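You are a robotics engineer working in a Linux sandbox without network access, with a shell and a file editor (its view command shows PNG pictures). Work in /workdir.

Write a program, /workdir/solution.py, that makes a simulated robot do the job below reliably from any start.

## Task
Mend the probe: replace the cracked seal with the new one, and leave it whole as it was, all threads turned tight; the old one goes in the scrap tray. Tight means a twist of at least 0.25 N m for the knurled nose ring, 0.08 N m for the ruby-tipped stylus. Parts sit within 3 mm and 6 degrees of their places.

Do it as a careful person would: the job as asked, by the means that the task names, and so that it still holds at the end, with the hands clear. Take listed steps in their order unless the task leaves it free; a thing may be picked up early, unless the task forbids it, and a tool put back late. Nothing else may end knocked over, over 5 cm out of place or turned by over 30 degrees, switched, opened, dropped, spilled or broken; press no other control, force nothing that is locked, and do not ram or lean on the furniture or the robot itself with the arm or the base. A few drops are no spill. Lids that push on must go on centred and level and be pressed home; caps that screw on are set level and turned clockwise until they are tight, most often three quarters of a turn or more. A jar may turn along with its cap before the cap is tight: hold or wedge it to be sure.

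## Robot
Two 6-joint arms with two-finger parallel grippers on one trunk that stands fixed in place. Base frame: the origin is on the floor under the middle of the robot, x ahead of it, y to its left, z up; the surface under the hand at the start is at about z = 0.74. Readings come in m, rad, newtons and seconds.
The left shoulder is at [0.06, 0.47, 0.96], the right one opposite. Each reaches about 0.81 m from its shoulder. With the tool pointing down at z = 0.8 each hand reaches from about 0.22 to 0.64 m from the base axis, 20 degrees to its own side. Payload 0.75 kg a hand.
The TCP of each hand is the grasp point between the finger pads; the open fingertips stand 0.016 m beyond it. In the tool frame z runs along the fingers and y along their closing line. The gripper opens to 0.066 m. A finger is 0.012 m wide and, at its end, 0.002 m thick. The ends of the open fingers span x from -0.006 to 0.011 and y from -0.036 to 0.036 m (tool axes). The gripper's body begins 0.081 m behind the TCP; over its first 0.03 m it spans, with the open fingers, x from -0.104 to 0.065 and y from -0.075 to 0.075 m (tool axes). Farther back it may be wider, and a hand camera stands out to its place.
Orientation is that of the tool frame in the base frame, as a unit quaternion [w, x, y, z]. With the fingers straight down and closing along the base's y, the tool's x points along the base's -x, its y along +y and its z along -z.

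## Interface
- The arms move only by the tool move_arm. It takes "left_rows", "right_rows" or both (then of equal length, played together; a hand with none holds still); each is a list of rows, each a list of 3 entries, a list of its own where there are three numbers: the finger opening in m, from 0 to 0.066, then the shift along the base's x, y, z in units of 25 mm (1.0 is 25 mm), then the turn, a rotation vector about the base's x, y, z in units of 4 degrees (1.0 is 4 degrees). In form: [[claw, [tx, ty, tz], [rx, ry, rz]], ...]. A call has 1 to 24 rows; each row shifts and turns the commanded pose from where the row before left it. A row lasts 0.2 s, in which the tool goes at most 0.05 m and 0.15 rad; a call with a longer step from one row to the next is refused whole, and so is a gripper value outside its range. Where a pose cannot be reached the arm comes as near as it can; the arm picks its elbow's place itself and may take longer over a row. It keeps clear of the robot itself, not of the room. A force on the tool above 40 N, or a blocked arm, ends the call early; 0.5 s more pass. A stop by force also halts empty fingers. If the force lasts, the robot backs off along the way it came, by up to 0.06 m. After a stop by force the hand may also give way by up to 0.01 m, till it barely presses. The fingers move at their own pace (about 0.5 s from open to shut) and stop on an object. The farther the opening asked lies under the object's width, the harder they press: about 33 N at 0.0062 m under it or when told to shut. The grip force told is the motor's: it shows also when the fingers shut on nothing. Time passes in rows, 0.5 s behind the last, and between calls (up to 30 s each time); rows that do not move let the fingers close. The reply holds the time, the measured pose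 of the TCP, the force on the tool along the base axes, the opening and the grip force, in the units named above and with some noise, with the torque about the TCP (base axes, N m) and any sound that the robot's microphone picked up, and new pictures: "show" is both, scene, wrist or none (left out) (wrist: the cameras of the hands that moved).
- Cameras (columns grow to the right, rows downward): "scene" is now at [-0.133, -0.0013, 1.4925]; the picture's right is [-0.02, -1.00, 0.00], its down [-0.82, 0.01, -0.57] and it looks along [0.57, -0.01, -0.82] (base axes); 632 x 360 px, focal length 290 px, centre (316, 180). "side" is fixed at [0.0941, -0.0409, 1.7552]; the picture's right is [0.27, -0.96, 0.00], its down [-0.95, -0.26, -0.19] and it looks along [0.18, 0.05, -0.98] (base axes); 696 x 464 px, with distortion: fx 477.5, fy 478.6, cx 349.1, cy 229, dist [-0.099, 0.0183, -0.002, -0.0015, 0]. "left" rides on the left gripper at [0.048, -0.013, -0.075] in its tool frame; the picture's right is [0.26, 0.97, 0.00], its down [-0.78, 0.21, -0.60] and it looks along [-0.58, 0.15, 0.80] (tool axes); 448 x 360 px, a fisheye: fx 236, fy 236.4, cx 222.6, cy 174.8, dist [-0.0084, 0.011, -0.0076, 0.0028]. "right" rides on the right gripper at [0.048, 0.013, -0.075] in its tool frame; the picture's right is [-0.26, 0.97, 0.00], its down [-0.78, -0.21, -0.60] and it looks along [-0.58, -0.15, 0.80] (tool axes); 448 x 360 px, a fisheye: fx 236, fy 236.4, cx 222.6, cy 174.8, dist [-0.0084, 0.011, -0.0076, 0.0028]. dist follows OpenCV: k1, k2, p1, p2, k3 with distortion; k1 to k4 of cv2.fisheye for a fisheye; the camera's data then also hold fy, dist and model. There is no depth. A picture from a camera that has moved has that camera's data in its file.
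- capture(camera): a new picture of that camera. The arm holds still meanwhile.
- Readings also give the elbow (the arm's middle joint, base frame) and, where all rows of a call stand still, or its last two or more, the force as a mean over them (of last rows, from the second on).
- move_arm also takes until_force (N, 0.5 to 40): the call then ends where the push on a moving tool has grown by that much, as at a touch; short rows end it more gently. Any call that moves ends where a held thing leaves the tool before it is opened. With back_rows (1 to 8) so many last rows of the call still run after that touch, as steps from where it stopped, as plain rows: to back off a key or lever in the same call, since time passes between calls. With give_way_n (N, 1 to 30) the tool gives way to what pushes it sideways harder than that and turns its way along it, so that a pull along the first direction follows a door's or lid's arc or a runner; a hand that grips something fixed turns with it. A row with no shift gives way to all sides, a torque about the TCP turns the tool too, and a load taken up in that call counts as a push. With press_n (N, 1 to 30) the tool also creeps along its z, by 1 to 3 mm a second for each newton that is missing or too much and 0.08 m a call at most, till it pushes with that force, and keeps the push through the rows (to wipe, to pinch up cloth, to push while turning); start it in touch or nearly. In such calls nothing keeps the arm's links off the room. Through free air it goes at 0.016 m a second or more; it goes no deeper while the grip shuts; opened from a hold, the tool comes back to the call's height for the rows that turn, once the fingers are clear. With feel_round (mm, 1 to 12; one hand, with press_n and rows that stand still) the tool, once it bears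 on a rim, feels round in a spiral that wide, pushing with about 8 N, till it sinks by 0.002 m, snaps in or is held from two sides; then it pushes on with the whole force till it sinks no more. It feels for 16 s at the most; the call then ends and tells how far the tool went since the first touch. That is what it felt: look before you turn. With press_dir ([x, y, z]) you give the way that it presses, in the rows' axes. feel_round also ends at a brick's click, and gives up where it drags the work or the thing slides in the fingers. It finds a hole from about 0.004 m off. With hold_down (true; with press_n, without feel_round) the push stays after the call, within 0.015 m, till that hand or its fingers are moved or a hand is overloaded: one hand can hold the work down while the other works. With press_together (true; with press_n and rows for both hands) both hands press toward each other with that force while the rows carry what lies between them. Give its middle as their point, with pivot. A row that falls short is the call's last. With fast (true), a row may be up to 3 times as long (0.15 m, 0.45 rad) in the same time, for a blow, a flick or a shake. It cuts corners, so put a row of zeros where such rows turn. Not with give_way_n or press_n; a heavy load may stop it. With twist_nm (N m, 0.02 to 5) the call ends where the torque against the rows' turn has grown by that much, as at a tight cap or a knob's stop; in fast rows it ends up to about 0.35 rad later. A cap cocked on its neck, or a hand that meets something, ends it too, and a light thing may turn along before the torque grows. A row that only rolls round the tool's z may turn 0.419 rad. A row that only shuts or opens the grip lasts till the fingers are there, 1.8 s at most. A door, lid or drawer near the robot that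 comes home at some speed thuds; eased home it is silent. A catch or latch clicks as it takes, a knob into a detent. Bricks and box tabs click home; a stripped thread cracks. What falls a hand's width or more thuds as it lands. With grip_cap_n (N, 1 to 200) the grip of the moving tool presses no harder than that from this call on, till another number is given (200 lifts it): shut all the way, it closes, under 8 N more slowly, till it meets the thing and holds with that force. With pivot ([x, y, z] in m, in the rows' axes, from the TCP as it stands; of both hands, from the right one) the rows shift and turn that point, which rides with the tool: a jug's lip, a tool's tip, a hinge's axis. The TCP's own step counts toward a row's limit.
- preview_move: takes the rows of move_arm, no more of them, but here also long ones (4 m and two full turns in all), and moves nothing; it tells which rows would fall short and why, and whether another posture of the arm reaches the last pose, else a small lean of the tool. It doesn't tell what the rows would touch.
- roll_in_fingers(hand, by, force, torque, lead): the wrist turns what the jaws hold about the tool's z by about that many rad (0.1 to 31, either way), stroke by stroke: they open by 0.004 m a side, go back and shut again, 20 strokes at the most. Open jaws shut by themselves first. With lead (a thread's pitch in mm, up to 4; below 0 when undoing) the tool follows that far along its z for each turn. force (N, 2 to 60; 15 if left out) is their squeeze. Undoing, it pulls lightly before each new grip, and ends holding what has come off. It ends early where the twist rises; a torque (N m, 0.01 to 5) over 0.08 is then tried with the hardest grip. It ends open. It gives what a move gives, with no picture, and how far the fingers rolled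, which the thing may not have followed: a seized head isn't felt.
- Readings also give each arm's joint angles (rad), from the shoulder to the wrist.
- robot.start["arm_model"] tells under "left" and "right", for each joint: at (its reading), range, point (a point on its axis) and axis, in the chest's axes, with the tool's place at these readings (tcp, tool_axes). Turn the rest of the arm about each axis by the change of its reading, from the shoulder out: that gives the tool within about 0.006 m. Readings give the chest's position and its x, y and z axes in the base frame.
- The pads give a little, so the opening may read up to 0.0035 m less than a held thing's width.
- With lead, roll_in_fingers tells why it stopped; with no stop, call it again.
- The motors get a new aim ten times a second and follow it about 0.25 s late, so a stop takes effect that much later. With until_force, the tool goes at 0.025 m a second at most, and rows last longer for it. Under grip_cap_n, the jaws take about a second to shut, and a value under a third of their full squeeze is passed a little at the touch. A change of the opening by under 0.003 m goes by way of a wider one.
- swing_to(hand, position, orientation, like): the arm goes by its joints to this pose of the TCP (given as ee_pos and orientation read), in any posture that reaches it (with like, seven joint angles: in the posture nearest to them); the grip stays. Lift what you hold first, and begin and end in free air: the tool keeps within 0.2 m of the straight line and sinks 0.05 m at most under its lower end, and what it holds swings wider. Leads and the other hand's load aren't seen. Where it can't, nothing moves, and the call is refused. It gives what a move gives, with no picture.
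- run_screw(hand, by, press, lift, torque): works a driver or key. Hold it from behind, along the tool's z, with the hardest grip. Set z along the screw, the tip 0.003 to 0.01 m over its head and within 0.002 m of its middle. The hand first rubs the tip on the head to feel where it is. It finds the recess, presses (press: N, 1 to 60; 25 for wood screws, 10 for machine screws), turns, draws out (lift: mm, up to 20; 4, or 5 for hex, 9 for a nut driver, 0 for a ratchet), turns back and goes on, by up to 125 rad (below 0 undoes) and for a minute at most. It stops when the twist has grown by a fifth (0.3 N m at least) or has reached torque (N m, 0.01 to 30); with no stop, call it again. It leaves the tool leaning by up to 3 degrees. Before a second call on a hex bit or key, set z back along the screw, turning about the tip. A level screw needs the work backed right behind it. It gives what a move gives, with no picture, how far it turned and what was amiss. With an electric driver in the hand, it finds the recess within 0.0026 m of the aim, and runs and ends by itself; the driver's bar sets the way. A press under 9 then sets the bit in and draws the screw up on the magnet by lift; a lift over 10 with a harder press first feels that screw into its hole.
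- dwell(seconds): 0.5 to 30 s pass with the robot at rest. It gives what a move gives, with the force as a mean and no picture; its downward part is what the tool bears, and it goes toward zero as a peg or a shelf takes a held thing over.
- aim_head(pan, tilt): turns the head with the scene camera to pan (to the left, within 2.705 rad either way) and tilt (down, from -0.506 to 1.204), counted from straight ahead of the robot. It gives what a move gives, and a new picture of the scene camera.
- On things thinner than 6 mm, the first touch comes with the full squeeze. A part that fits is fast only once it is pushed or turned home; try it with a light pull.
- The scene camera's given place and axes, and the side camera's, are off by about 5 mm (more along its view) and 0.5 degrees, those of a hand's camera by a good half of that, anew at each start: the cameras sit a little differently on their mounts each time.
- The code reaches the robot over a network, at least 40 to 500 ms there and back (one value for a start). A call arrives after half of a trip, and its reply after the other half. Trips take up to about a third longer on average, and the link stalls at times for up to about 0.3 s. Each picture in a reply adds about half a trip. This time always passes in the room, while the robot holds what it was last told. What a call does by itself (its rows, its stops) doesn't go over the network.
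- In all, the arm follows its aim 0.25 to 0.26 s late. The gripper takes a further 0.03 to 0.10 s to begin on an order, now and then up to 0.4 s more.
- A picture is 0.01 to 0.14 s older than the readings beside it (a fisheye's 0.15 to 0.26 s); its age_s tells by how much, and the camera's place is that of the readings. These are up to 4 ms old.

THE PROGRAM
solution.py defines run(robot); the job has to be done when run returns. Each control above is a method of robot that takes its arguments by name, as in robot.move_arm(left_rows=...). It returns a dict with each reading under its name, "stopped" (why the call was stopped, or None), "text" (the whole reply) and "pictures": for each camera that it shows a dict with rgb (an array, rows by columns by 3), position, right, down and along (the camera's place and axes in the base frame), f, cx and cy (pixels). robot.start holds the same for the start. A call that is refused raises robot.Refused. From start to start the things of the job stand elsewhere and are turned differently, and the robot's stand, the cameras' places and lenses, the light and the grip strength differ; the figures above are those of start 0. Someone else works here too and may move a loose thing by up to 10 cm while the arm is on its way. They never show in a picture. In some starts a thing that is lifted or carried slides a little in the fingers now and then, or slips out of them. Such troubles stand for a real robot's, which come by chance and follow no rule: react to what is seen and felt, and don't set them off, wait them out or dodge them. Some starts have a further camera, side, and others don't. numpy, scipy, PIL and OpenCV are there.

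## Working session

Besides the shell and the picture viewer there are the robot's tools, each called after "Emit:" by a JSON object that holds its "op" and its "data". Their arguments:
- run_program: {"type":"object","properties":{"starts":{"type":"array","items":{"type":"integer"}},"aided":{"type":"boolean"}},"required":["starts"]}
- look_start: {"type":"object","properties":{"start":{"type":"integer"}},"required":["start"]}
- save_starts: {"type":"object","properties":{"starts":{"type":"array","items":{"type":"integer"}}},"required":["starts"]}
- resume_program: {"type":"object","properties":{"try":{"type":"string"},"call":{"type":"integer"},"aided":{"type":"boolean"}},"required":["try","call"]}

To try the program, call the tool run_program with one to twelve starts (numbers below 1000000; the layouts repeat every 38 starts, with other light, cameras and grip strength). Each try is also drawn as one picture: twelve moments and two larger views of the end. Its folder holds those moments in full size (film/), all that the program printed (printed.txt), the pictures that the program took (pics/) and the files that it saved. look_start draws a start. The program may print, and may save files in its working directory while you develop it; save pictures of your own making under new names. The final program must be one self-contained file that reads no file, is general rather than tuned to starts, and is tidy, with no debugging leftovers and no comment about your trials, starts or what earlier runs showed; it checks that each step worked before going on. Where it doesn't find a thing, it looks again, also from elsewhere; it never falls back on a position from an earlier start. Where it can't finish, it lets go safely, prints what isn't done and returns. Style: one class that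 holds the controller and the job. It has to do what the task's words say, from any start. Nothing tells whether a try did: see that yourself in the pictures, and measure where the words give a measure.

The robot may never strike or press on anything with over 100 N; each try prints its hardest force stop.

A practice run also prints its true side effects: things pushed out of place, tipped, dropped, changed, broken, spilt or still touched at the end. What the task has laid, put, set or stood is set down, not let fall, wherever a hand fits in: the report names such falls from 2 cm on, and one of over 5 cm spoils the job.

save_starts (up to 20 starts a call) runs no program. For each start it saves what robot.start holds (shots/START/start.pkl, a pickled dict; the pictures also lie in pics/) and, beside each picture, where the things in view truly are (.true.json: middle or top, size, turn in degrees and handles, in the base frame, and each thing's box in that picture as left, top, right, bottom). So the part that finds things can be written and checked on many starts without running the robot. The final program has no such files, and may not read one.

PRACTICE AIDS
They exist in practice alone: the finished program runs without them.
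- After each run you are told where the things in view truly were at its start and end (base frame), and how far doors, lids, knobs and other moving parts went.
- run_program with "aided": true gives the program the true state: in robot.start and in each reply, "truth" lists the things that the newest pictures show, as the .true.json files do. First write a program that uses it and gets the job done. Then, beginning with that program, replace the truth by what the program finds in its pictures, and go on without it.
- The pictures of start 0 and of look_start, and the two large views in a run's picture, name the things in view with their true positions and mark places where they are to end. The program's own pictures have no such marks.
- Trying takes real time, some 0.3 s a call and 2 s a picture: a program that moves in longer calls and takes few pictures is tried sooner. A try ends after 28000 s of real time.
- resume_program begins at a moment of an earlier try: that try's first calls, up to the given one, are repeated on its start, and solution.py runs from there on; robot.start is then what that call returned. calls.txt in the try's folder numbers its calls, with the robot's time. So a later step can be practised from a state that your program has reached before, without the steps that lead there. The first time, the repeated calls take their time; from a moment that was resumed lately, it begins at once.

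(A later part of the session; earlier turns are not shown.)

View /workdir/v/a.png

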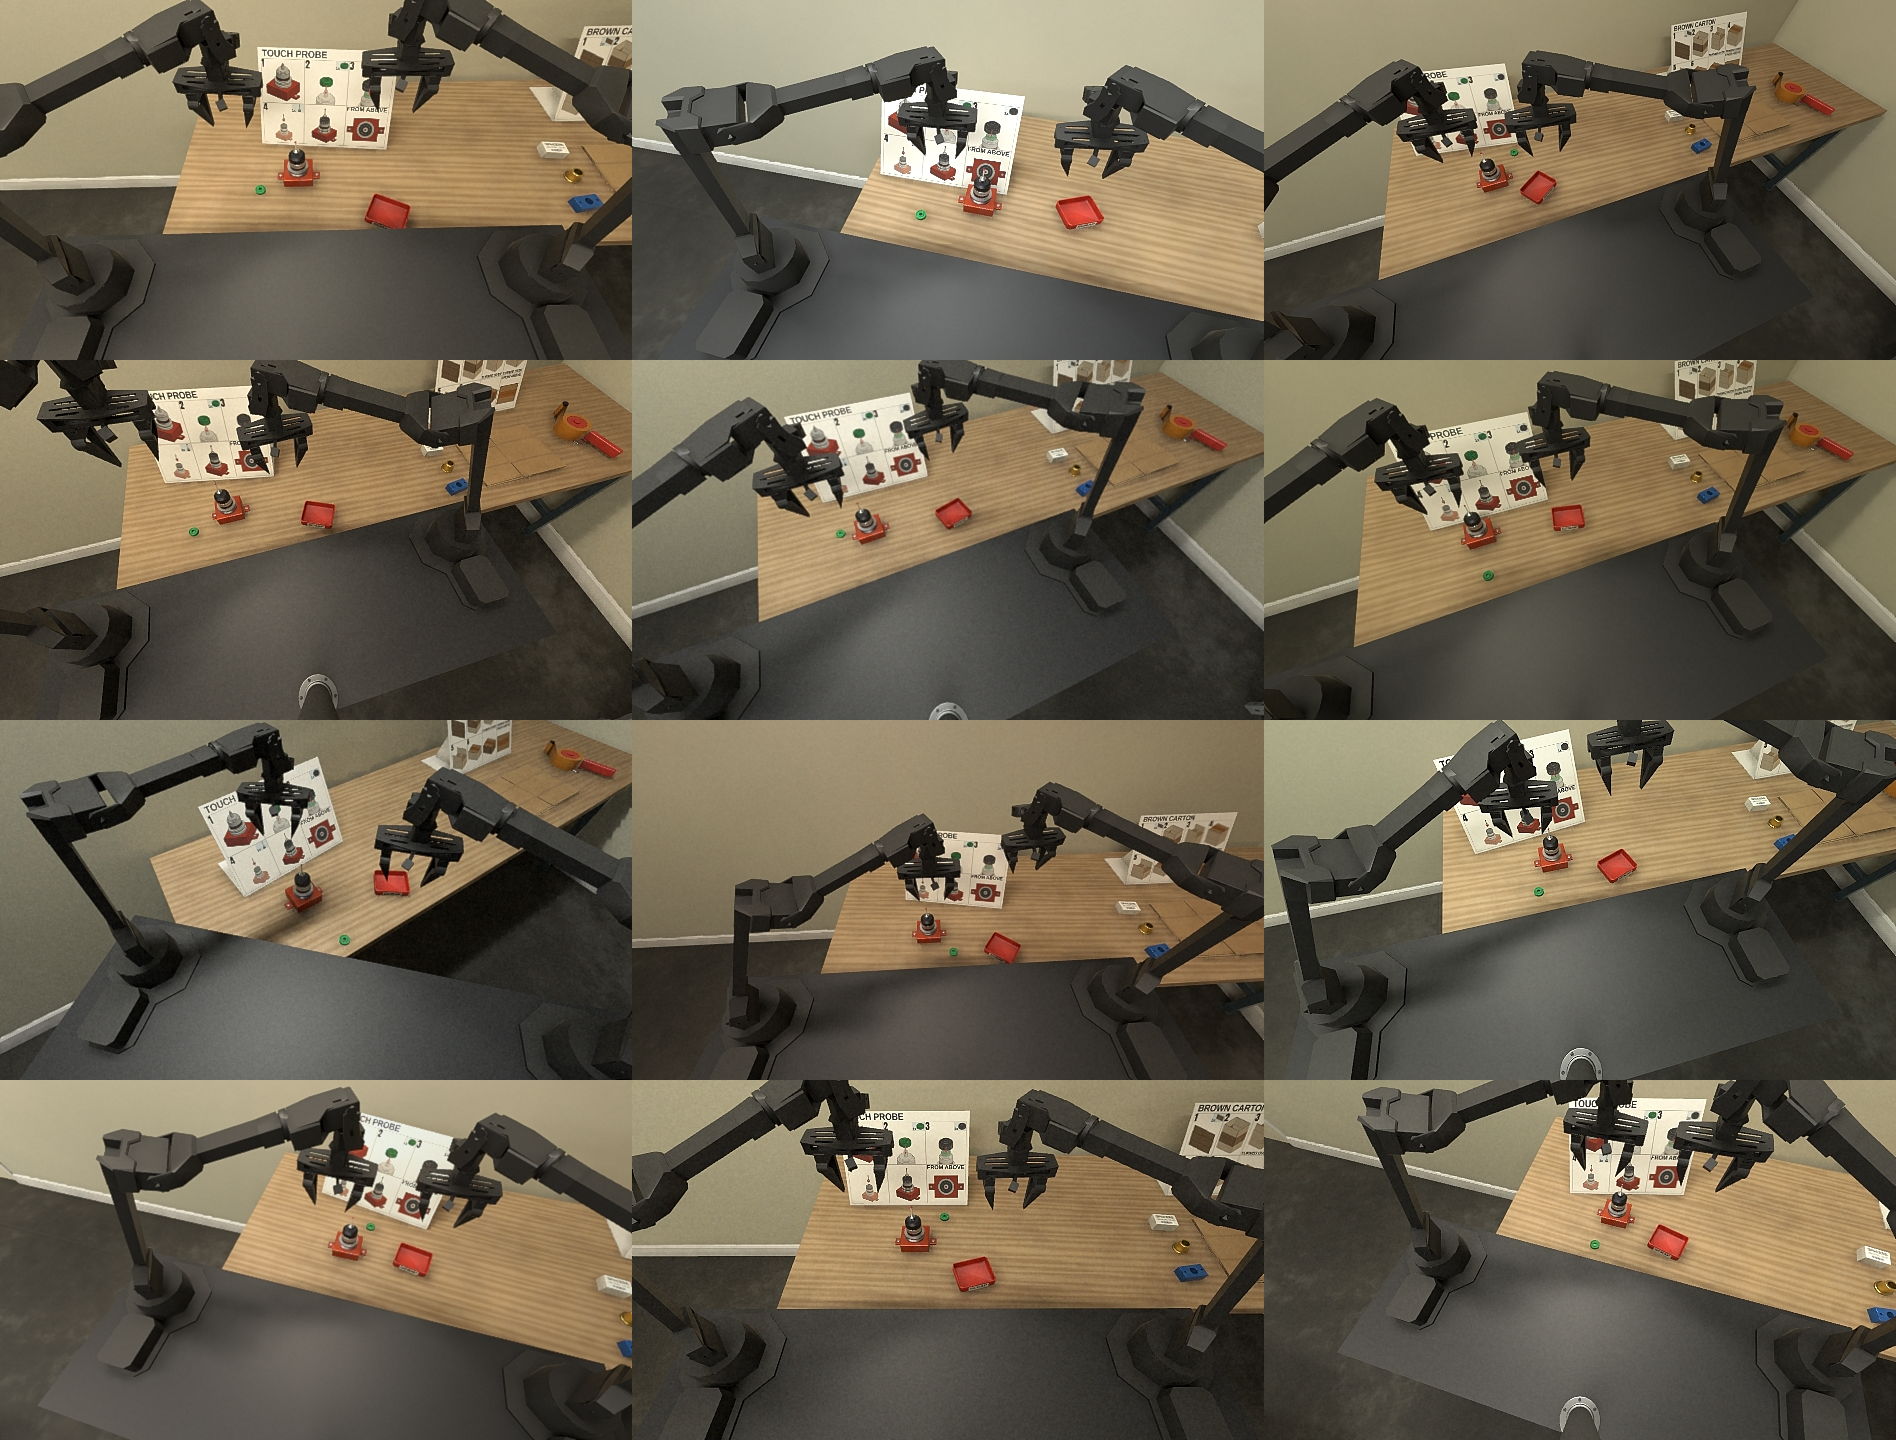

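```bash
cd /workdir; cat > base.py <<'E'
import numpy as np, cv2, pickle, time
from scipy.spatial.transform import Rotation as Rot

DOWN = np.diag([-1.0, 1.0, -1.0])
def quat_R(q): return Rot.from_quat([q[1], q[2], q[3], q[0]]).as_matrix()
def Rz(a): return Rot.from_rotvec([0, 0, a]).as_matrix()
def Ry(a): return Rot.from_rotvec([0, a, 0]).as_matrix()
def Rx(a): return Rot.from_rotvec([a, 0, 0]).as_matrix()
def rv(R): return Rot.from_matrix(R).as_rotvec()
np.set_printoptions(precision=4, suppress=True, linewidth=200)

class B:
    def __init__(s, robot):
        s.r = robot; s.last = robot.start; s.n = 0; s.log = []
        s.cp = {h: np.array(s.last[h + '_ee_pos']) for h in ('left', 'right')}
        s.cR = {h: quat_R(s.last[h + '_orientation']) for h in ('left', 'right')}
        s.g = {h: 0.066 for h in ('left', 'right')}
    def p(s, h): return np.array(s.last[h + '_ee_pos'])
    def R(s, h): return quat_R(s.last[h + '_orientation'])
    def rel(s, h, d=(0, 0, 0), w=(0, 0, 0), g=None, step=0.04, astep=0.13, still=0, **kw):
        d = np.array(d, float); w = np.array(w, float)
        if g is not None: s.g[h] = g
        n = max(1, int(np.ceil(max(np.linalg.norm(d) / step, np.linalg.norm(w) / astep))))
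        rows = [[s.g[h], list(d / n / 0.025), list(np.degrees(w) / n / 4)]] * n + [[s.g[h], [0, 0, 0], [0, 0, 0]]] * still
        for i in range(0, len(rows), 24):
            s.last = s.r.move_arm(**{h + '_rows': rows[i:i + 24]}, **kw)
            if s.last['stopped']:
                print('STOP', s.last['stopped']); break
        return s.last
    def go(s, h, p=None, R=None, **kw):
        d = np.zeros(3) if p is None else np.array(p) - s.cp[h]
        w = np.zeros(3) if R is None else rv(R @ s.cR[h].T)
        s.rel(h, d, w, **kw)
        s.cp[h] = s.cp[h] + d
        if R is not None: s.cR[h] = R
        print('go', h, 'cmd', s.cp[h], 'err mm', (s.p(h) - s.cp[h]) * 1e3, 'deg', np.degrees(rv(s.R(h) @ s.cR[h].T)), 'F', s.last[h + '_wrist_force'], 'T', s.last[h + '_ft_torque'], 't', s.last['t'])
    def cap(s, cam, tag=''):
        r = s.r.capture(camera=cam)
        pic = r['pictures'][cam]
        s.log.append((tag, cam, r))
        return r
    def save(s):
        pickle.dump(s.log, open('log.pkl', 'wb'))
E
cat base.py > solution.py; cat >> solution.py <<'E'
def run(robot):
    b = B(robot)
    print(robot.start.get('truth'))
    print([m for m in dir(robot) if not m.startswith('_')])
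    b.go('right', [0.25, -0.35, 1.05], DOWN)
    print(b.last['text']); print(b.last.keys())
    b.go('left', [0.40, 0.05, 1.0], DOWN)
    r = b.cap('left'); print(r['text']); print(r.keys())
    b.go('left', [0.41, 0.05, 0.94], DOWN); b.cap('left')
    b.go('left', [0.37, 0.05, 0.90], DOWN); b.cap('left')
    b.go('left', [0.35, 0.05, 0.86], DOWN); b.cap('left')
    b.go('left', [0.35, 0.05, 0.86], Ry(-0.5) @ DOWN); b.cap('left')
    b.go('left', [0.35, 0.05, 0.86], Ry(-0.9) @ DOWN); b.cap('left'); b.cap('scene')
    b.go('left', [0.35, 0.05, 1.0], Ry(-0.5) @ DOWN)
    b.go('left', [0.5, 0.08, 1.0], Ry(-0.5) @ DOWN); b.cap('left')
    b.go('left', [0.5, -0.03, 1.0], Ry(-0.5) @ DOWN); b.cap('left')
    b.go('left', [0.3, 0.3, 1.05], DOWN)
    b.go('right', [0.53, -0.15, 0.98], Ry(-0.5) @ DOWN); b.cap('right')
    b.go('right', [0.55, -0.04, 0.98], Ry(-0.5) @ DOWN); b.cap('right')
    b.go('right', [0.49, -0.07, 0.92], Ry(-0.2) @ DOWN); b.cap('right')
    b.save()
E
```

```text
(no output)
```

Emit:
{"op": "run_program", "data": {"starts": [0], "aided": true}}

```text
start 0: the program ran to its end; ended at 22 s after 26 calls; force stops 0; side effects: none; picture: runs/003_start0/film.png
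truly, at the start (base frame, m): new seal middle [0.358, 0.166, 0.745], turned -85.0 degrees; knurled nose ring middle [0.41, 0.05, 0.837], turned -90.0 degrees; ruby-tipped stylus middle [0.41, 0.05, 0.876], turned -90.0 degrees; scrap top [0.261, -0.204, 0.744], turned -116.0 degrees; scrap tray middle [0.261, -0.204, 0.754], turned -116.0 degrees; leaflet middle [0.623, -0.042, 0.873], turned -96.0 degrees
truly, at the end (base frame, m): new seal middle [0.358, 0.166, 0.745], turned -85.0 degrees; knurled nose ring middle [0.41, 0.05, 0.837], turned -90.0 degrees; ruby-tipped stylus middle [0.41, 0.05, 0.876], turned -90.0 degrees; scrap top [0.261, -0.204, 0.744], turned -116.0 degrees; leaflet middle [0.623, -0.042, 0.873], turned -96.0 degrees; scrap tray middle [0.261, -0.204, 0.754], turned -116.0 degrees
lbow: [-0.0041, -0.5101, 1.2559]
right joints allow a turn about the tool's z of: [2.443, -3.491]
chest position: [0.0001, -0.0001, 0.9601]
chest axes: [[1.0, 0.0, 0.0], [0.0, 1.0, 0.0], [0.0, 0.0, 1.0]]
head pan, tilt: [-0.017, 0.962]
dict_keys(['stopped', 'text', 't', 'left_ee_pos', 'left_orientation', 'left_wrist_force', 'left_ft_torque', 'left_finger_gap', 'left_finger_force', 'left_joint angles', 'left_elbow', 'right_ee_pos', 'right_orientation', 'right_wrist_force', 'right_ft_torque', 'right_finger_gap', 'right_finger_force', 'right_joint angles', 'right_elbow', "right joints allow a turn about the tool's z of", 'chest position', 'chest axes', 'head pan, tilt', 'truth', 'pictures'])
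go left cmd [0.4  0.05 1.  ] err mm [-1.1  2.6  0. ] deg [ 0.2292  0.3438 -0.2292] F [-10.6, 13.5, -4.6] T [-0.03, -0.06, -0.12] t 3.5
taken
dict_keys(['stopped', 'text', 'taken', 'truth', 'pictures'])
go left cmd [0.41 0.05 0.94] err mm [-1.1  1.2 -2.9] deg [ 0.1146  0.3438 -0.1146] F [4.9, -7.8, 2.2] T [0.08, 0.05, 0.1] t 4.6
go left cmd [0.37 0.05 0.9 ] err mm [ -1.5   4.7 -10. ] deg [ 0.8021  0.8021 -0.3438] F [8.7, -10.7, -0.7] T [-0.05, 0.1, -0.07] t 5.6
go left cmd [0.35 0.05 0.86] err mm [-1.5  5.4 -9.7] deg [ 0.6875  0.4584 -0.2292] F [6.7, -9.2, -1.4] T [0.05, 0.11, -0.09] t 6.7
go left cmd [0.35 0.05 0.86] err mm [ -1.6   5.2 -11.2] deg [ 0.9187  0.4087 -0.3566] F [5.4, -10.4, -4.1] T [0.1, 0.03, 0.0] t 8.2
go left cmd [0.35 0.05 0.86] err mm [0.7 2.2 1.7] deg [-0.0604 -0.0259 -0.6657] F [1.0, -1.3, 3.6] T [0.0, 0.09, -0.11] t 9.6
go left cmd [0.35 0.05 1.  ] err mm [  2.    1.5 -15.3] deg [ 1.4768  0.1584 -0.6875] F [-0.8, 0.2, -4.7] T [-0.03, -0.08, 0.08] t 11.2
go left cmd [0.5  0.08 1.  ] err mm [-0.7  5.5 -5.2] deg [0.1111 0.1584 0.0284] F [-9.2, 10.8, -3.3] T [-0.1, -0.11, 0.06] t 12.6
go left cmd [ 0.5  -0.03  1.  ] err mm [-1.5 48.1 -7.3] deg [ 0.1961  0.5198 -0.3047] F [-5.8, 7.9, -2.0] T [-0.11, 0.07, 0.11] t 13.9
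go left cmd [0.3  0.3  1.05] err mm [ 1.2 41.  -1. ] deg [-0.5729 -0.4584  0.1146] F [5.0, -3.0, 3.2] T [0.0, -0.11, 0.14] t 16.9
go right cmd [ 0.53 -0.15  0.98] err mm [-3.  -5.  -4.8] deg [-0.0567  0.9923  0.2221] F [-7.1, -7.4, -1.4] T [-0.06, 0.14, 0.08] t 19.2
go right cmd [ 0.55 -0.04  0.98] err mm [ -4.4 -10.9  -3.5] deg [-0.111   0.4087 -0.0283] F [-7.0, -7.3, -0.9] T [0.01, 0.02, -0.14] t 20.5
go right cmd [ 0.49 -0.07  0.92] err mm [ -6.7  -8.8 -13. ] deg [-0.8099  0.5513  0.034 ] F [11.5, 12.9, -0.5] T [-0.06, 0.0, -0.12] t 21.8
```

```bash
cd /workdir/runs/003_start0; ls . pics; cat calls.txt | cut -c1-200; head -c 3500 printed.txt; cd /workdir; cat > mos.py <<'E'
import sys,cv2,numpy as np,glob
def mosaic(files,out,cols=4,scale=1.0,crop=None):
    ims=[]
    for f in files:
        im=cv2.imread(f) if isinstance(f,str) else f
        if crop: im=im[crop[1]:crop[3],crop[0]:crop[2]]
        im=cv2.resize(im,None,fx=scale,fy=scale,interpolation=cv2.INTER_CUBIC)
        if isinstance(f,str): cv2.putText(im,f.split('/')[-1][:-4],(3,14),0,0.5,(0,255,255),1)
        ims.append(im)
    h=max(i.shape[0] for i in ims); w=max(i.shape[1] for i in ims)
    rows=(len(ims)+cols-1)//cols
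    g=np.zeros((rows*h,cols*w,3),np.uint8)
    for k,i in enumerate(ims): g[k//cols*h:k//cols*h+i.shape[0],k%cols*w:k%cols*w+i.shape[1]]=i
    cv2.imwrite(out,g)
if __name__=='__main__':
    cols=int(sys.argv[1]); sc=float(sys.argv[2]); crop=eval(sys.argv[3])
    mosaic(sys.argv[4:],'/workdir/v/a.png',cols,sc,crop)
E
python3 mos.py 4 1 None $(ls runs/003_start0/pics/*.png | grep -v 000_ | grep -v scene)
```

```text
.:
calls.txt
film
film.png
log.pkl
pics
printed.txt
solution.py

pics:
000_left.json
000_left.png
000_right.json
000_right.png
000_scene.json
000_scene.png
000_side.json
000_side.png
003_left.json
003_left.png
005_left.json
005_left.png
008_left.json
008_left.png
010_left.json
010_left.png
012_left.json
012_left.png
014_left.json
014_left.png
015_scene.json
015_scene.png
018_left.json
018_left.png
020_left.json
020_left.png
024_right.json
024_right.png
026_right.json
026_right.png
028_right.json
028_right.png
1 1.9 s move_arm
2 3.5 s move_arm
3 3.6 s capture
4 4.6 s move_arm
5 4.6 s capture
6 5.6 s move_arm
7 5.7 s capture
8 6.7 s move_arm
9 6.8 s capture
10 8.2 s move_arm
11 8.2 s capture
12 9.6 s move_arm
13 9.7 s capture
14 9.8 s capture
15 11.2 s move_arm
16 12.6 s move_arm
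17 12.8 s capture
18 13.9 s move_arm
19 13.9 s capture
20 16.9 s move_arm
21 19.2 s move_arm
22 19.3 s capture
23 20.5 s move_arm
24 20.6 s capture
25 21.8 s move_arm
26 21.9 s capture
[{'name': 'new seal', 'centre': [0.358, 0.166, 0.745], 'size': [0.032, 0.032, 0.01], 'yaw': -85.0, 'tilt': 0, 'foot_top_z': [0.74, 0.75]}, {'name': 'knurled nose ring', 'centre': [0.41, 0.05, 0.837], 'size': [0.049, 0.048, 0.023], 'yaw': -90.0, 'tilt': 0, 'foot_top_z': [0.826, 0.849]}, {'name': 'ruby-tipped stylus', 'centre': [0.41, 0.05, 0.876], 'size': [0.018, 0.018, 0.051], 'yaw': -90.0, 'tilt': 0, 'foot_top_z': [0.851, 0.902]}, {'name': 'scrap', 'top': [0.261, -0.204, 0.744], 'size': [0.104, 0.084], 'yaw': -116.0}, {'name': 'scrap tray', 'centre': [0.261, -0.204, 0.754], 'size': [0.11, 0.09, 0.028], 'yaw': -116.0, 'tilt': 0, 'foot_top_z': [0.74, 0.768]}, {'name': 'leaflet', 'centre': [0.623, -0.042, 0.873], 'size': [0.42, 0.193, 0.265], 'yaw': -96.0, 'tilt': 0, 'foot_top_z': [0.74, 1.005]}]
['Refused', 'start']
go right cmd [ 0.25 -0.35  1.05] err mm [0.3 0.5 3.6] deg [ 0.3438  0.     -0.4584] F [3.5, 3.6, 3.5] T [-0.12, 0.0, -0.13] t 1.9
t: 1.9
left_ee_pos: [0.3111, 0.1689, 1.0774]
left_orientation: [-0.006, 0.002, 1.0, 0.007]
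left_wrist_force: [2.6, -3.2, 2.8]
left_ft_torque: [0.05, 0.09, -0.01]
left_finger_gap: 0.066
left_finger_force: 0.1
left_joint angles: [0.874, 0.127, 0.0, 1.353, 0.002, 1.681, 0.871]
left_elbow: [0.122, 0.3951, 1.2498]
right_ee_pos: [0.2503, -0.3495, 1.0536]
right_orientation: [0.0, 0.004, 1.0, 0.003]
right_wrist_force: [3.5, 3.6, 3.5]
right_ft_torque: [-0.12, 0.0, -0.13]
right_finger_gap: 0.066
right_finger_force: 0.1
right_joint angles: [0.56, -0.445, 0.0, 2.026, 0.005, 1.557, 0.567]
right_elbow: [-0.0041, -0.5101, 1.2559]
right joints allow a turn about the tool's z of: [2.443, -3.491]
chest position: [0.0001, -0.0001, 0.9601]
chest axes: [[1.0, 0.0, 0.0], [0.0, 1.0, 0.0], [0.0, 0.0, 1.0]]
head pan, tilt: [-0.017, 0.962]
dict_keys(['stopped', 'text', 't', 'left_ee_pos', 'left_orientation', 'left_wrist_force', 'left_ft_torque', 'left_finger_gap', 'left_finger_force', 'left_joint angles', 'left_elbow', 'right_ee_pos', 'right_orientation', 'right_wrist_force', 'right_ft_torque', 'right_finger_gap', 'right_finger_force', 'right_joint angles', 'right_elbow', "right joints allow a turn about the tool's z of", 'chest position', 'chest axes', 'head pan, tilt', 'truth', 'pictures'])
go left cmd [0.4  0.05 1.  ] err mm [-1.1  2.6  0. ] deg [ 0.2292  0.3438 -0.2292] F [-10.6, 13.5, -4.6] T [-0.03, -0.06, -0.12] t 3.5
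taken
dict_keys(['stopped', 'text', 'taken', 'truth', 'pictures'])
go left cmd [0.41 0.05 0.94] err mm [-1.1  1.2 -2.9] deg [ 0.1146  0.3438 -0.1146] F [4.9, -7.8, 2.2] T [0.08, 0.05, 0.1] t 4.6
go left cmd [0.37 0.05 0.9 ] err mm [ -1.5   4.7 -10. ] deg [ 0.8021  0.8021 -0.3438] F [8.7, -10.7, -0.7] T [-0.05, 0.1, -0.07] t 5.6
go left cmd [0.35 0.05 0.86] err mm [-1.5  5.4 -9.7] deg [ 0.6875  0.4584 -0.2292] F [6.7, -9.2, -1.4] T [0.05, 0.11, -0.09] t 6.7
go left cmd [0.35 0.05 0.86] err mm [ -1.6   5.2 -11.2] deg [ 0.9187  0.4087 -0.3566] F [5.4, -10.4, -4.1] T [0.1, 0.03, 0.0] t 8.2
go left cmd [0.35 0.05 0.86] err mm [0.7 2.2 1.7] deg [-0.0604 -0.0259 -0.6657] F [1.0, -1.3, 3.6] T [0.0, 0.09, -0.11] t 9.6
go left cmd [0.35 0.05 1.  ] err mm [  2.    1.5 -15.3] deg [ 1.4768  0.1584 -0.6875] F [-0.8, 0.2, -4.7] T [-0.03, -0.08, 0.08] t 11.2
go left cmd [0.5  0.08 1.  ] err mm [-0.7  5.5 -5.2] deg [0.1111 0.1584 0.0284] F [-9.2, 10.8, -3.3] T [-0.1, -0.11, 0.06] t 12.6
go left cmd [ 0.5  -0.03  1.  ] err mm [-1.5 48.1 -7.3] deg [ 0.1961  0.5198 -0.3047] F [-5.8, 7.9, -2.0] T [-0.11, 0.07, 0.11] t 13.9
```

View /workdir/v/a.png

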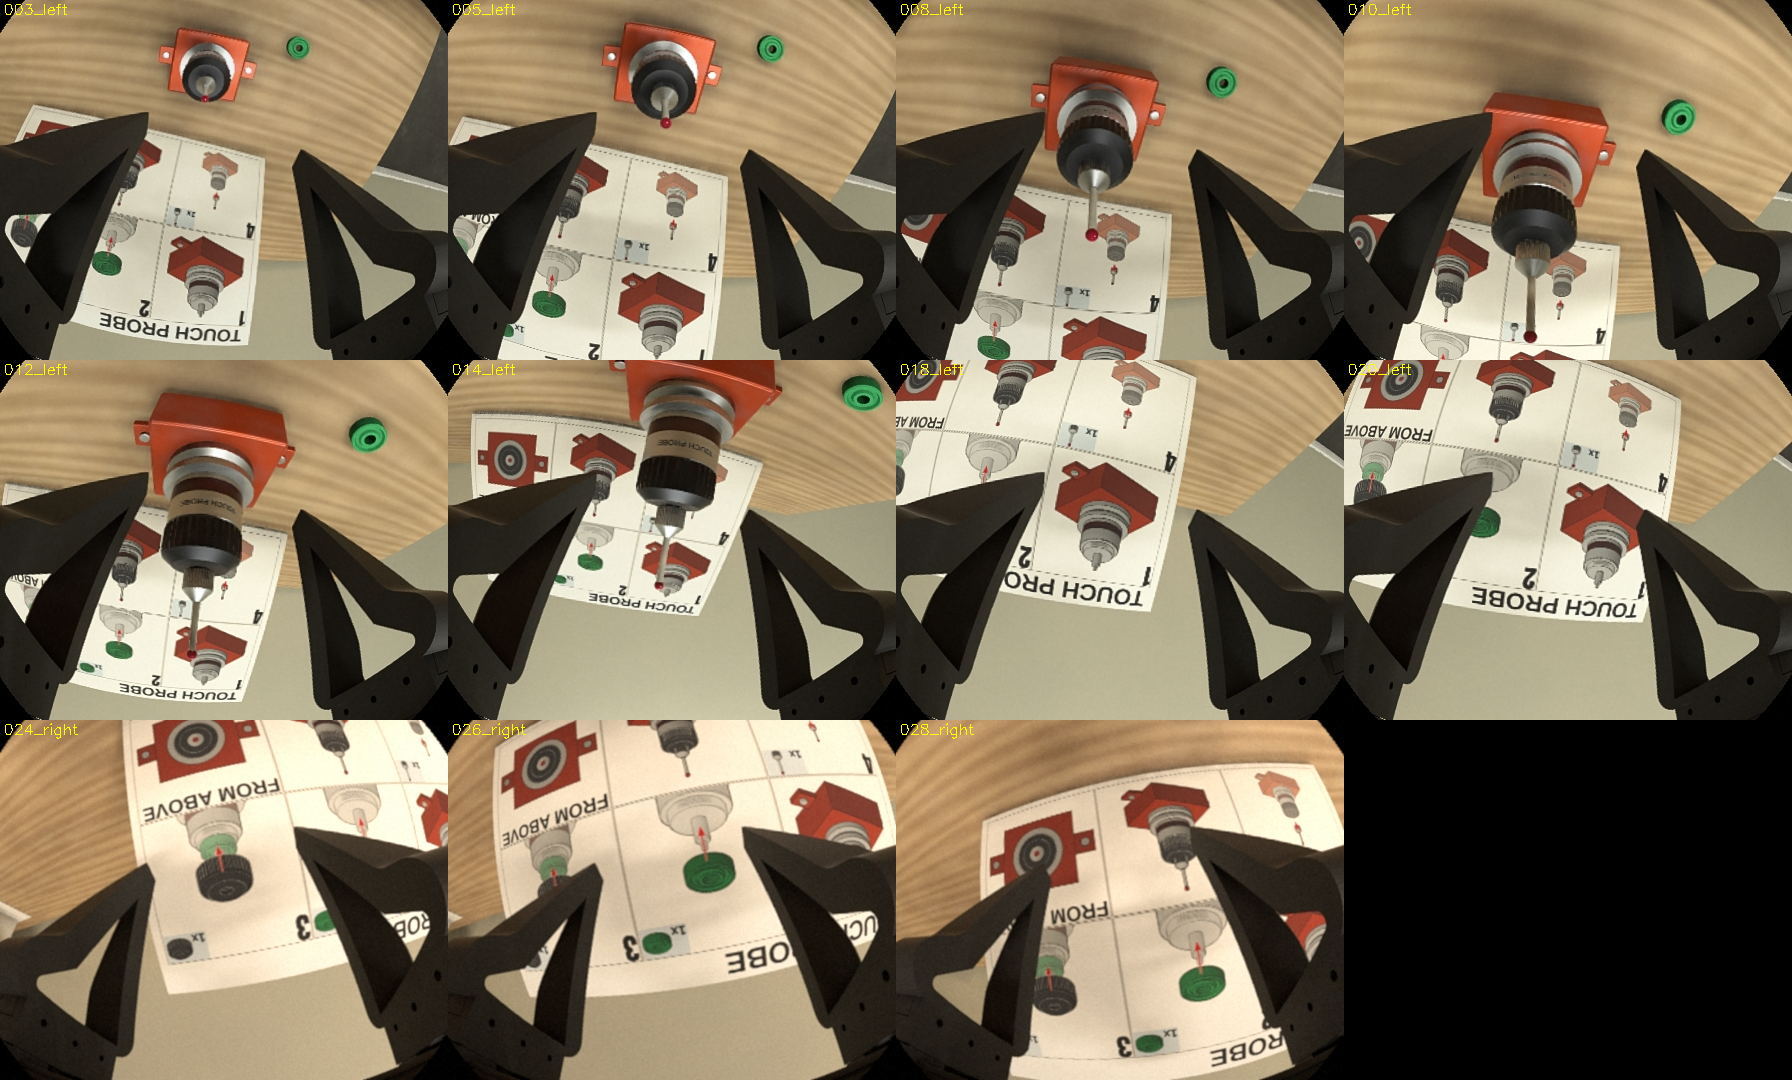

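```bash
cd /workdir; python3 -c "
import cv2,numpy as np
from mos import mosaic
d='runs/003_start0/pics/'
def c(f,x,y,r=75,s=4):
    im=cv2.imread(d+f+'.png'); im=cv2.copyMakeBorder(im,200,200,200,200,0)[y+200-r:y+200+r,x+200-r:x+200+r]
    return cv2.resize(im[::-1,::-1],(600,600),interpolation=cv2.INTER_CUBIC)
mosaic([c('018_left',205,160,65),c('026_right',250,125,65),c('024_right',220,135,60),c('014_left',225,150,95),c('018_left',215,55,50),c('012_left',368,75,30)],'v/a.png',3)
"
```

```text
(no output)
```

View /workdir/v/a.png

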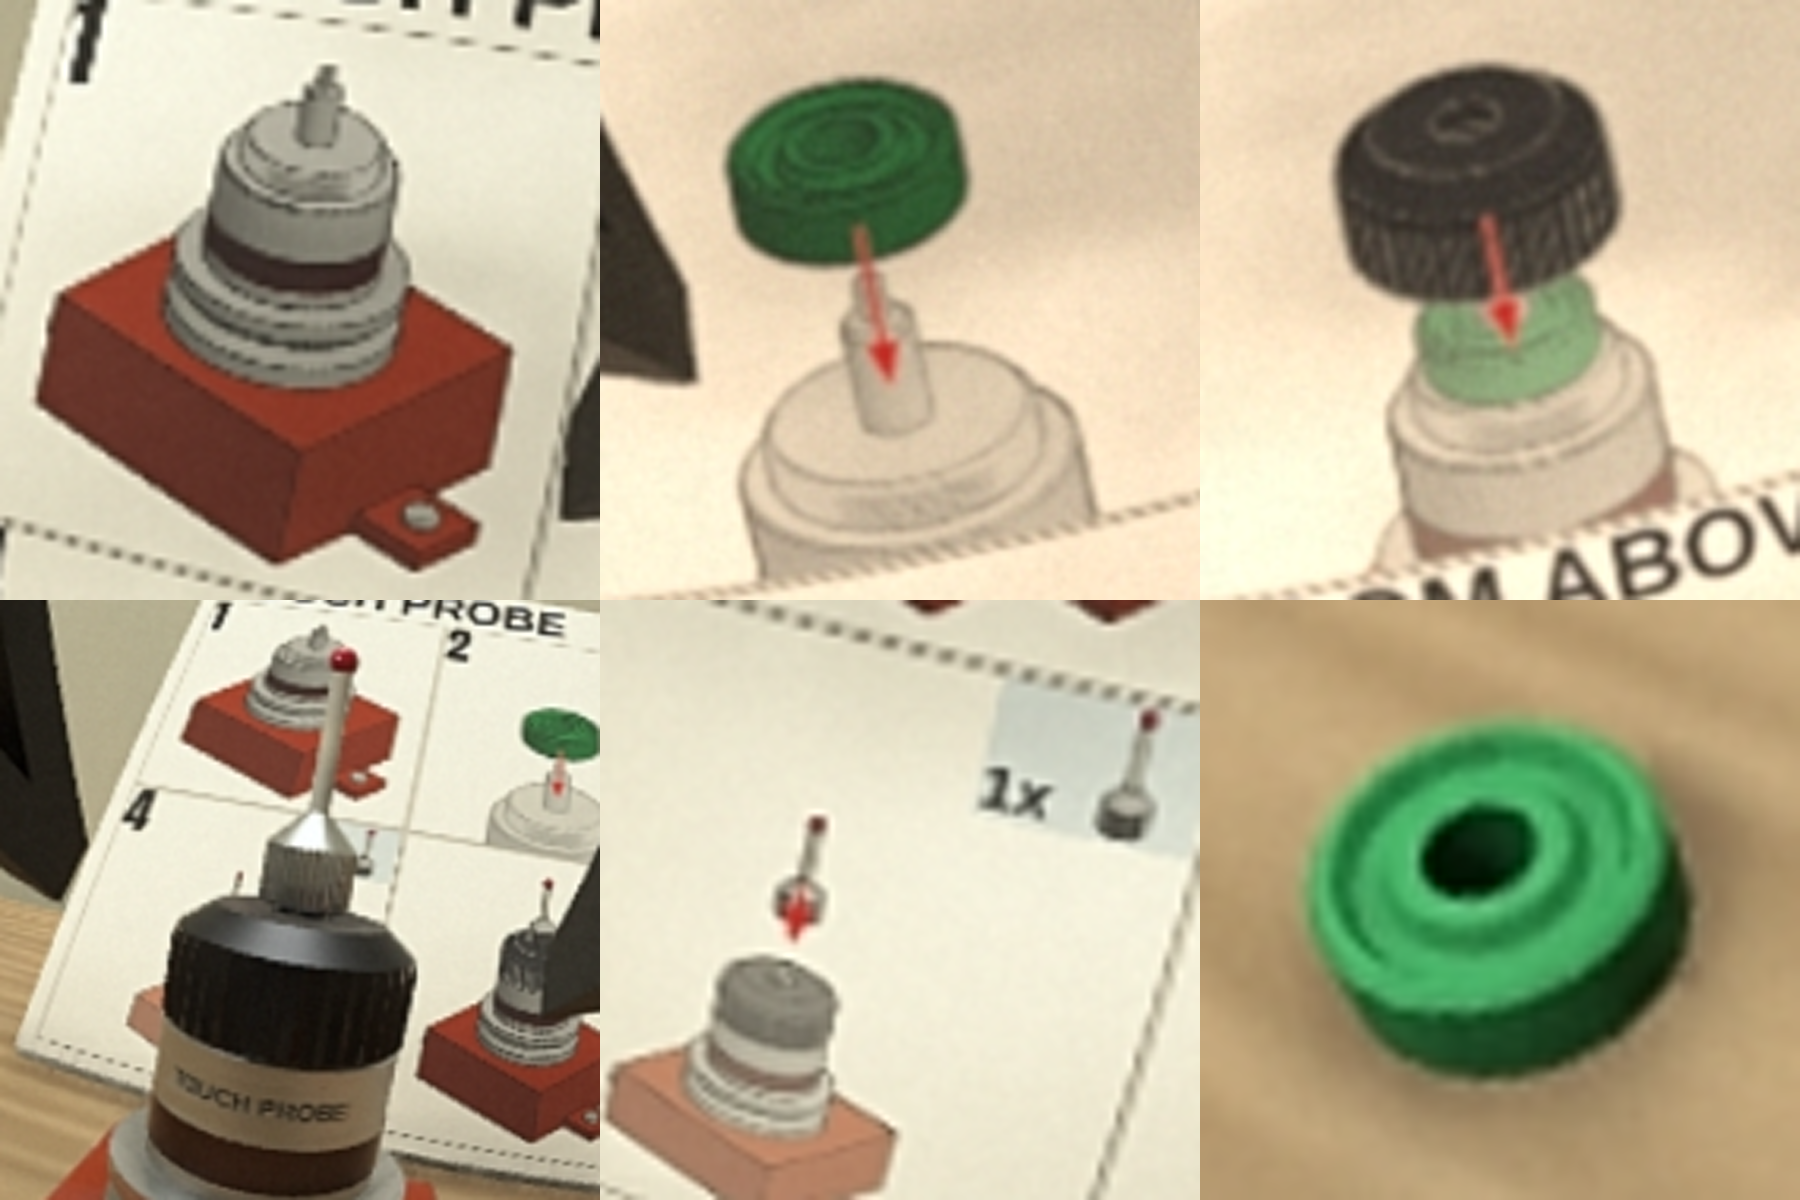

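```bash
cd /workdir; cat base.py > solution.py; cat >> solution.py <<'E'
def run(robot):
    b = B(robot)
    h='left'
    L=[]
    def go(p,R,**k):
        b.go(h,p,R,**k); L.append((b.cp[h].copy(),b.cR[h].copy(),{k:v for k,v in b.last.items() if k!='pictures'}))
    b.go('right', [0.25, -0.35, 1.05], DOWN)
    p0=np.array([0.41,0.05,0.94])
    go(p0+[0,0,0.04],DOWN)
    print(robot.preview_move(left_rows=[[0.066,[0,0,0],[0,0,0]]]))
    print(robot.preview_move(left_rows=[[0.066,[4,-4,0],[0,0,0]]]))
    go(p0,DOWN)
    for i in range(3): go(p0,DOWN)
    for ax in range(3):
        e=np.eye(3)[ax]*0.002
        for k in list(range(1,9))+list(range(7,-7,-1))+list(range(-5,1)):
            go(p0+e*k,DOWN)
    rng=np.random.default_rng(0)
    for i in range(30):
        go(p0+rng.uniform(-1,1,3)*[0.02,0.02,0.01]+[0,0,0.01],Rot.from_rotvec(rng.uniform(-1,1,3)*0.07).as_matrix()@DOWN)
    pickle.dump((robot.start['arm_model'],L),open('arm.pkl','wb'))
    for a in [0,0.6,1.2,1.8,1.2,0.6,0,-0.6,-1.2,-1.8,-1.2,-0.6,0]:
        b.go(h,p0,Rz(a)@DOWN,still=2); b.log.append(('read',h,b.last)); b.cap(h)
    for p in [[0.37,0.05,0.94],[0.37,0.05,0.88],[0.35,0.05,0.85],[0.33,0.07,0.82],[0.36,0.05,0.88],[0.41,0.05,0.89],[0.41,0.05,0.87],[0.41,0.05,0.90],[0.41,0.05,0.97]]:
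        b.go(h,p,DOWN,still=2); b.log.append(('read',h,b.last)); b.cap(h)
    b.go(h,[0.3,0.2,0.85],DOWN)
    for g in [0.066,0.048,0.032,0.016,0.0]:
        b.go(h,g=g,still=5); b.log.append(('read',h,b.last)); b.cap(h)
    b.save()
E
```

```text
(no output)
```

Emit:
{"op": "run_program", "data": {"starts": [0], "aided": true}}

```text
start 0: the program ran to its end; ended at 147 s after 177 calls; force stops 0; side effects: none; picture: runs/004_start0/film.png
truly, at the start (base frame, m): new seal middle [0.358, 0.166, 0.745], turned -85.0 degrees; knurled nose ring middle [0.41, 0.05, 0.837], turned -90.0 degrees; ruby-tipped stylus middle [0.41, 0.05, 0.876], turned -90.0 degrees; scrap top [0.261, -0.204, 0.744], turned -116.0 degrees; scrap tray middle [0.261, -0.204, 0.754], turned -116.0 degrees; leaflet middle [0.623, -0.042, 0.873], turned -96.0 degrees
truly, at the end (base frame, m): new seal middle [0.358, 0.166, 0.745], turned -85.0 degrees; knurled nose ring middle [0.41, 0.05, 0.837], turned -90.0 degrees; ruby-tipped stylus middle [0.41, 0.05, 0.876], turned -90.0 degrees; scrap top [0.261, -0.204, 0.744], turned -116.0 degrees; scrap tray middle [0.261, -0.204, 0.754], turned -116.0 degrees; leaflet middle [0.623, -0.042, 0.873], turned -96.0 degrees
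d [0.41 0.05 0.94] err mm [-2.7 -0.3 -2.9] deg [0.4547 1.8241 0.3804] F [-2.2, 2.5, 0.8] T [0.15, 0.04, 0.13] t 116.0
go left cmd [0.41 0.05 0.94] err mm [-2.6 -0.1 -9.1] deg [ 0.2439  1.7774 -0.6281] F [9.3, -11.1, 3.4] T [0.04, 0.11, -0.12] t 118.1
go left cmd [0.41 0.05 0.94] err mm [ -1.7   1.6 -14.1] deg [ 0.5837  1.499  -0.4263] F [6.8, -8.1, -1.1] T [0.03, -0.06, -0.11] t 120.1
go left cmd [0.41 0.05 0.94] err mm [ -0.4   2.8 -13.5] deg [ 0.9167  0.9167 -0.2292] F [7.1, -7.8, -0.3] T [0.03, 0.13, -0.13] t 122.2
go left cmd [0.37 0.05 0.94] err mm [ -0.6   1.3 -12.2] deg [ 0.8021  0.5729 -0.4584] F [10.8, -13.1, -0.2] T [0.02, 0.11, -0.07] t 123.5
go left cmd [0.37 0.05 0.88] err mm [-1.7  2.2  3.6] deg [-0.4584 -0.3438 -0.2292] F [0.8, -1.6, 3.2] T [0.09, 0.09, -0.09] t 124.9
go left cmd [0.35 0.05 0.85] err mm [-1.8  4.6 -1.9] deg [-0.1146 -0.1146 -0.2292] F [3.6, -4.3, 1.9] T [0.08, 0.08, -0.12] t 126.2
go left cmd [0.33 0.07 0.82] err mm [-2.1  5.4 -8.7] deg [0.6875 0.3438 0.    ] F [7.8, -8.8, -3.2] T [0.06, 0.12, -0.09] t 127.7
go left cmd [0.36 0.05 0.88] err mm [-4.5  5.4 -2. ] deg [0.1146 0.     0.2292] F [-7.0, 9.4, -0.5] T [-0.13, -0.01, 0.1] t 129.1
go left cmd [0.41 0.05 0.89] err mm [-2.   3.3 -4.3] deg [0.1146 0.1146 0.2292] F [-10.1, 12.2, -0.7] T [-0.05, -0.14, 0.13] t 130.6
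go left cmd [0.41 0.05 0.87] err mm [-1.1  2.2 -0.8] deg [-0.3438 -0.4584  0.2292] F [1.2, -2.7, 4.2] T [0.09, 0.04, 0.11] t 131.9
go left cmd [0.41 0.05 0.9 ] err mm [ -3.1   4.6 -14.7] deg [0.9167 0.6875 0.2292] F [-3.5, 3.4, -3.8] T [-0.03, -0.06, 0.06] t 133.1
go left cmd [0.41 0.05 0.97] err mm [ -2.9   4.6 -18.7] deg [1.1458 1.0313 0.2292] F [-1.2, 0.6, -5.4] T [-0.04, -0.13, 0.03] t 134.6
go left cmd [0.3  0.2  0.85] err mm [-2.9 -4.3  1. ] deg [0.2292 0.2292 0.    ] F [4.2, -6.2, -3.1] T [0.08, -0.01, 0.11] t 136.4
go left cmd [0.3  0.2  0.85] err mm [-3.7 -3.5  0.3] deg [0.2292 0.2292 0.    ] F [6.3, -6.7, -2.8] T [0.1, 0.03, 0.13] t 138.2
go left cmd [0.3  0.2  0.85] err mm [-3.7 -3.2  0.3] deg [0.2292 0.2292 0.    ] F [3.2, -5.1, -2.5] T [-0.04, -0.01, 0.11] t 140.3
go left cmd [0.3  0.2  0.85] err mm [-3.7 -3.1  0.4] deg [0.2292 0.2292 0.    ] F [2.2, -3.3, -2.2] T [-0.11, -0.04, 0.04] t 142.3
go left cmd [0.3  0.2  0.85] err mm [-3.7 -3.   0.4] deg [0.2292 0.2292 0.    ] F [1.7, -3.8, -3.0] T [-0.11, -0.05, 0.07] t 144.4
go left cmd [0.3  0.2  0.85] err mm [-3.7 -2.9  0.5] deg [0.2292 0.2292 0.    ] F [1.7, -3.8, -2.4] T [-0.07, -0.07, 0.05] t 146.4
```

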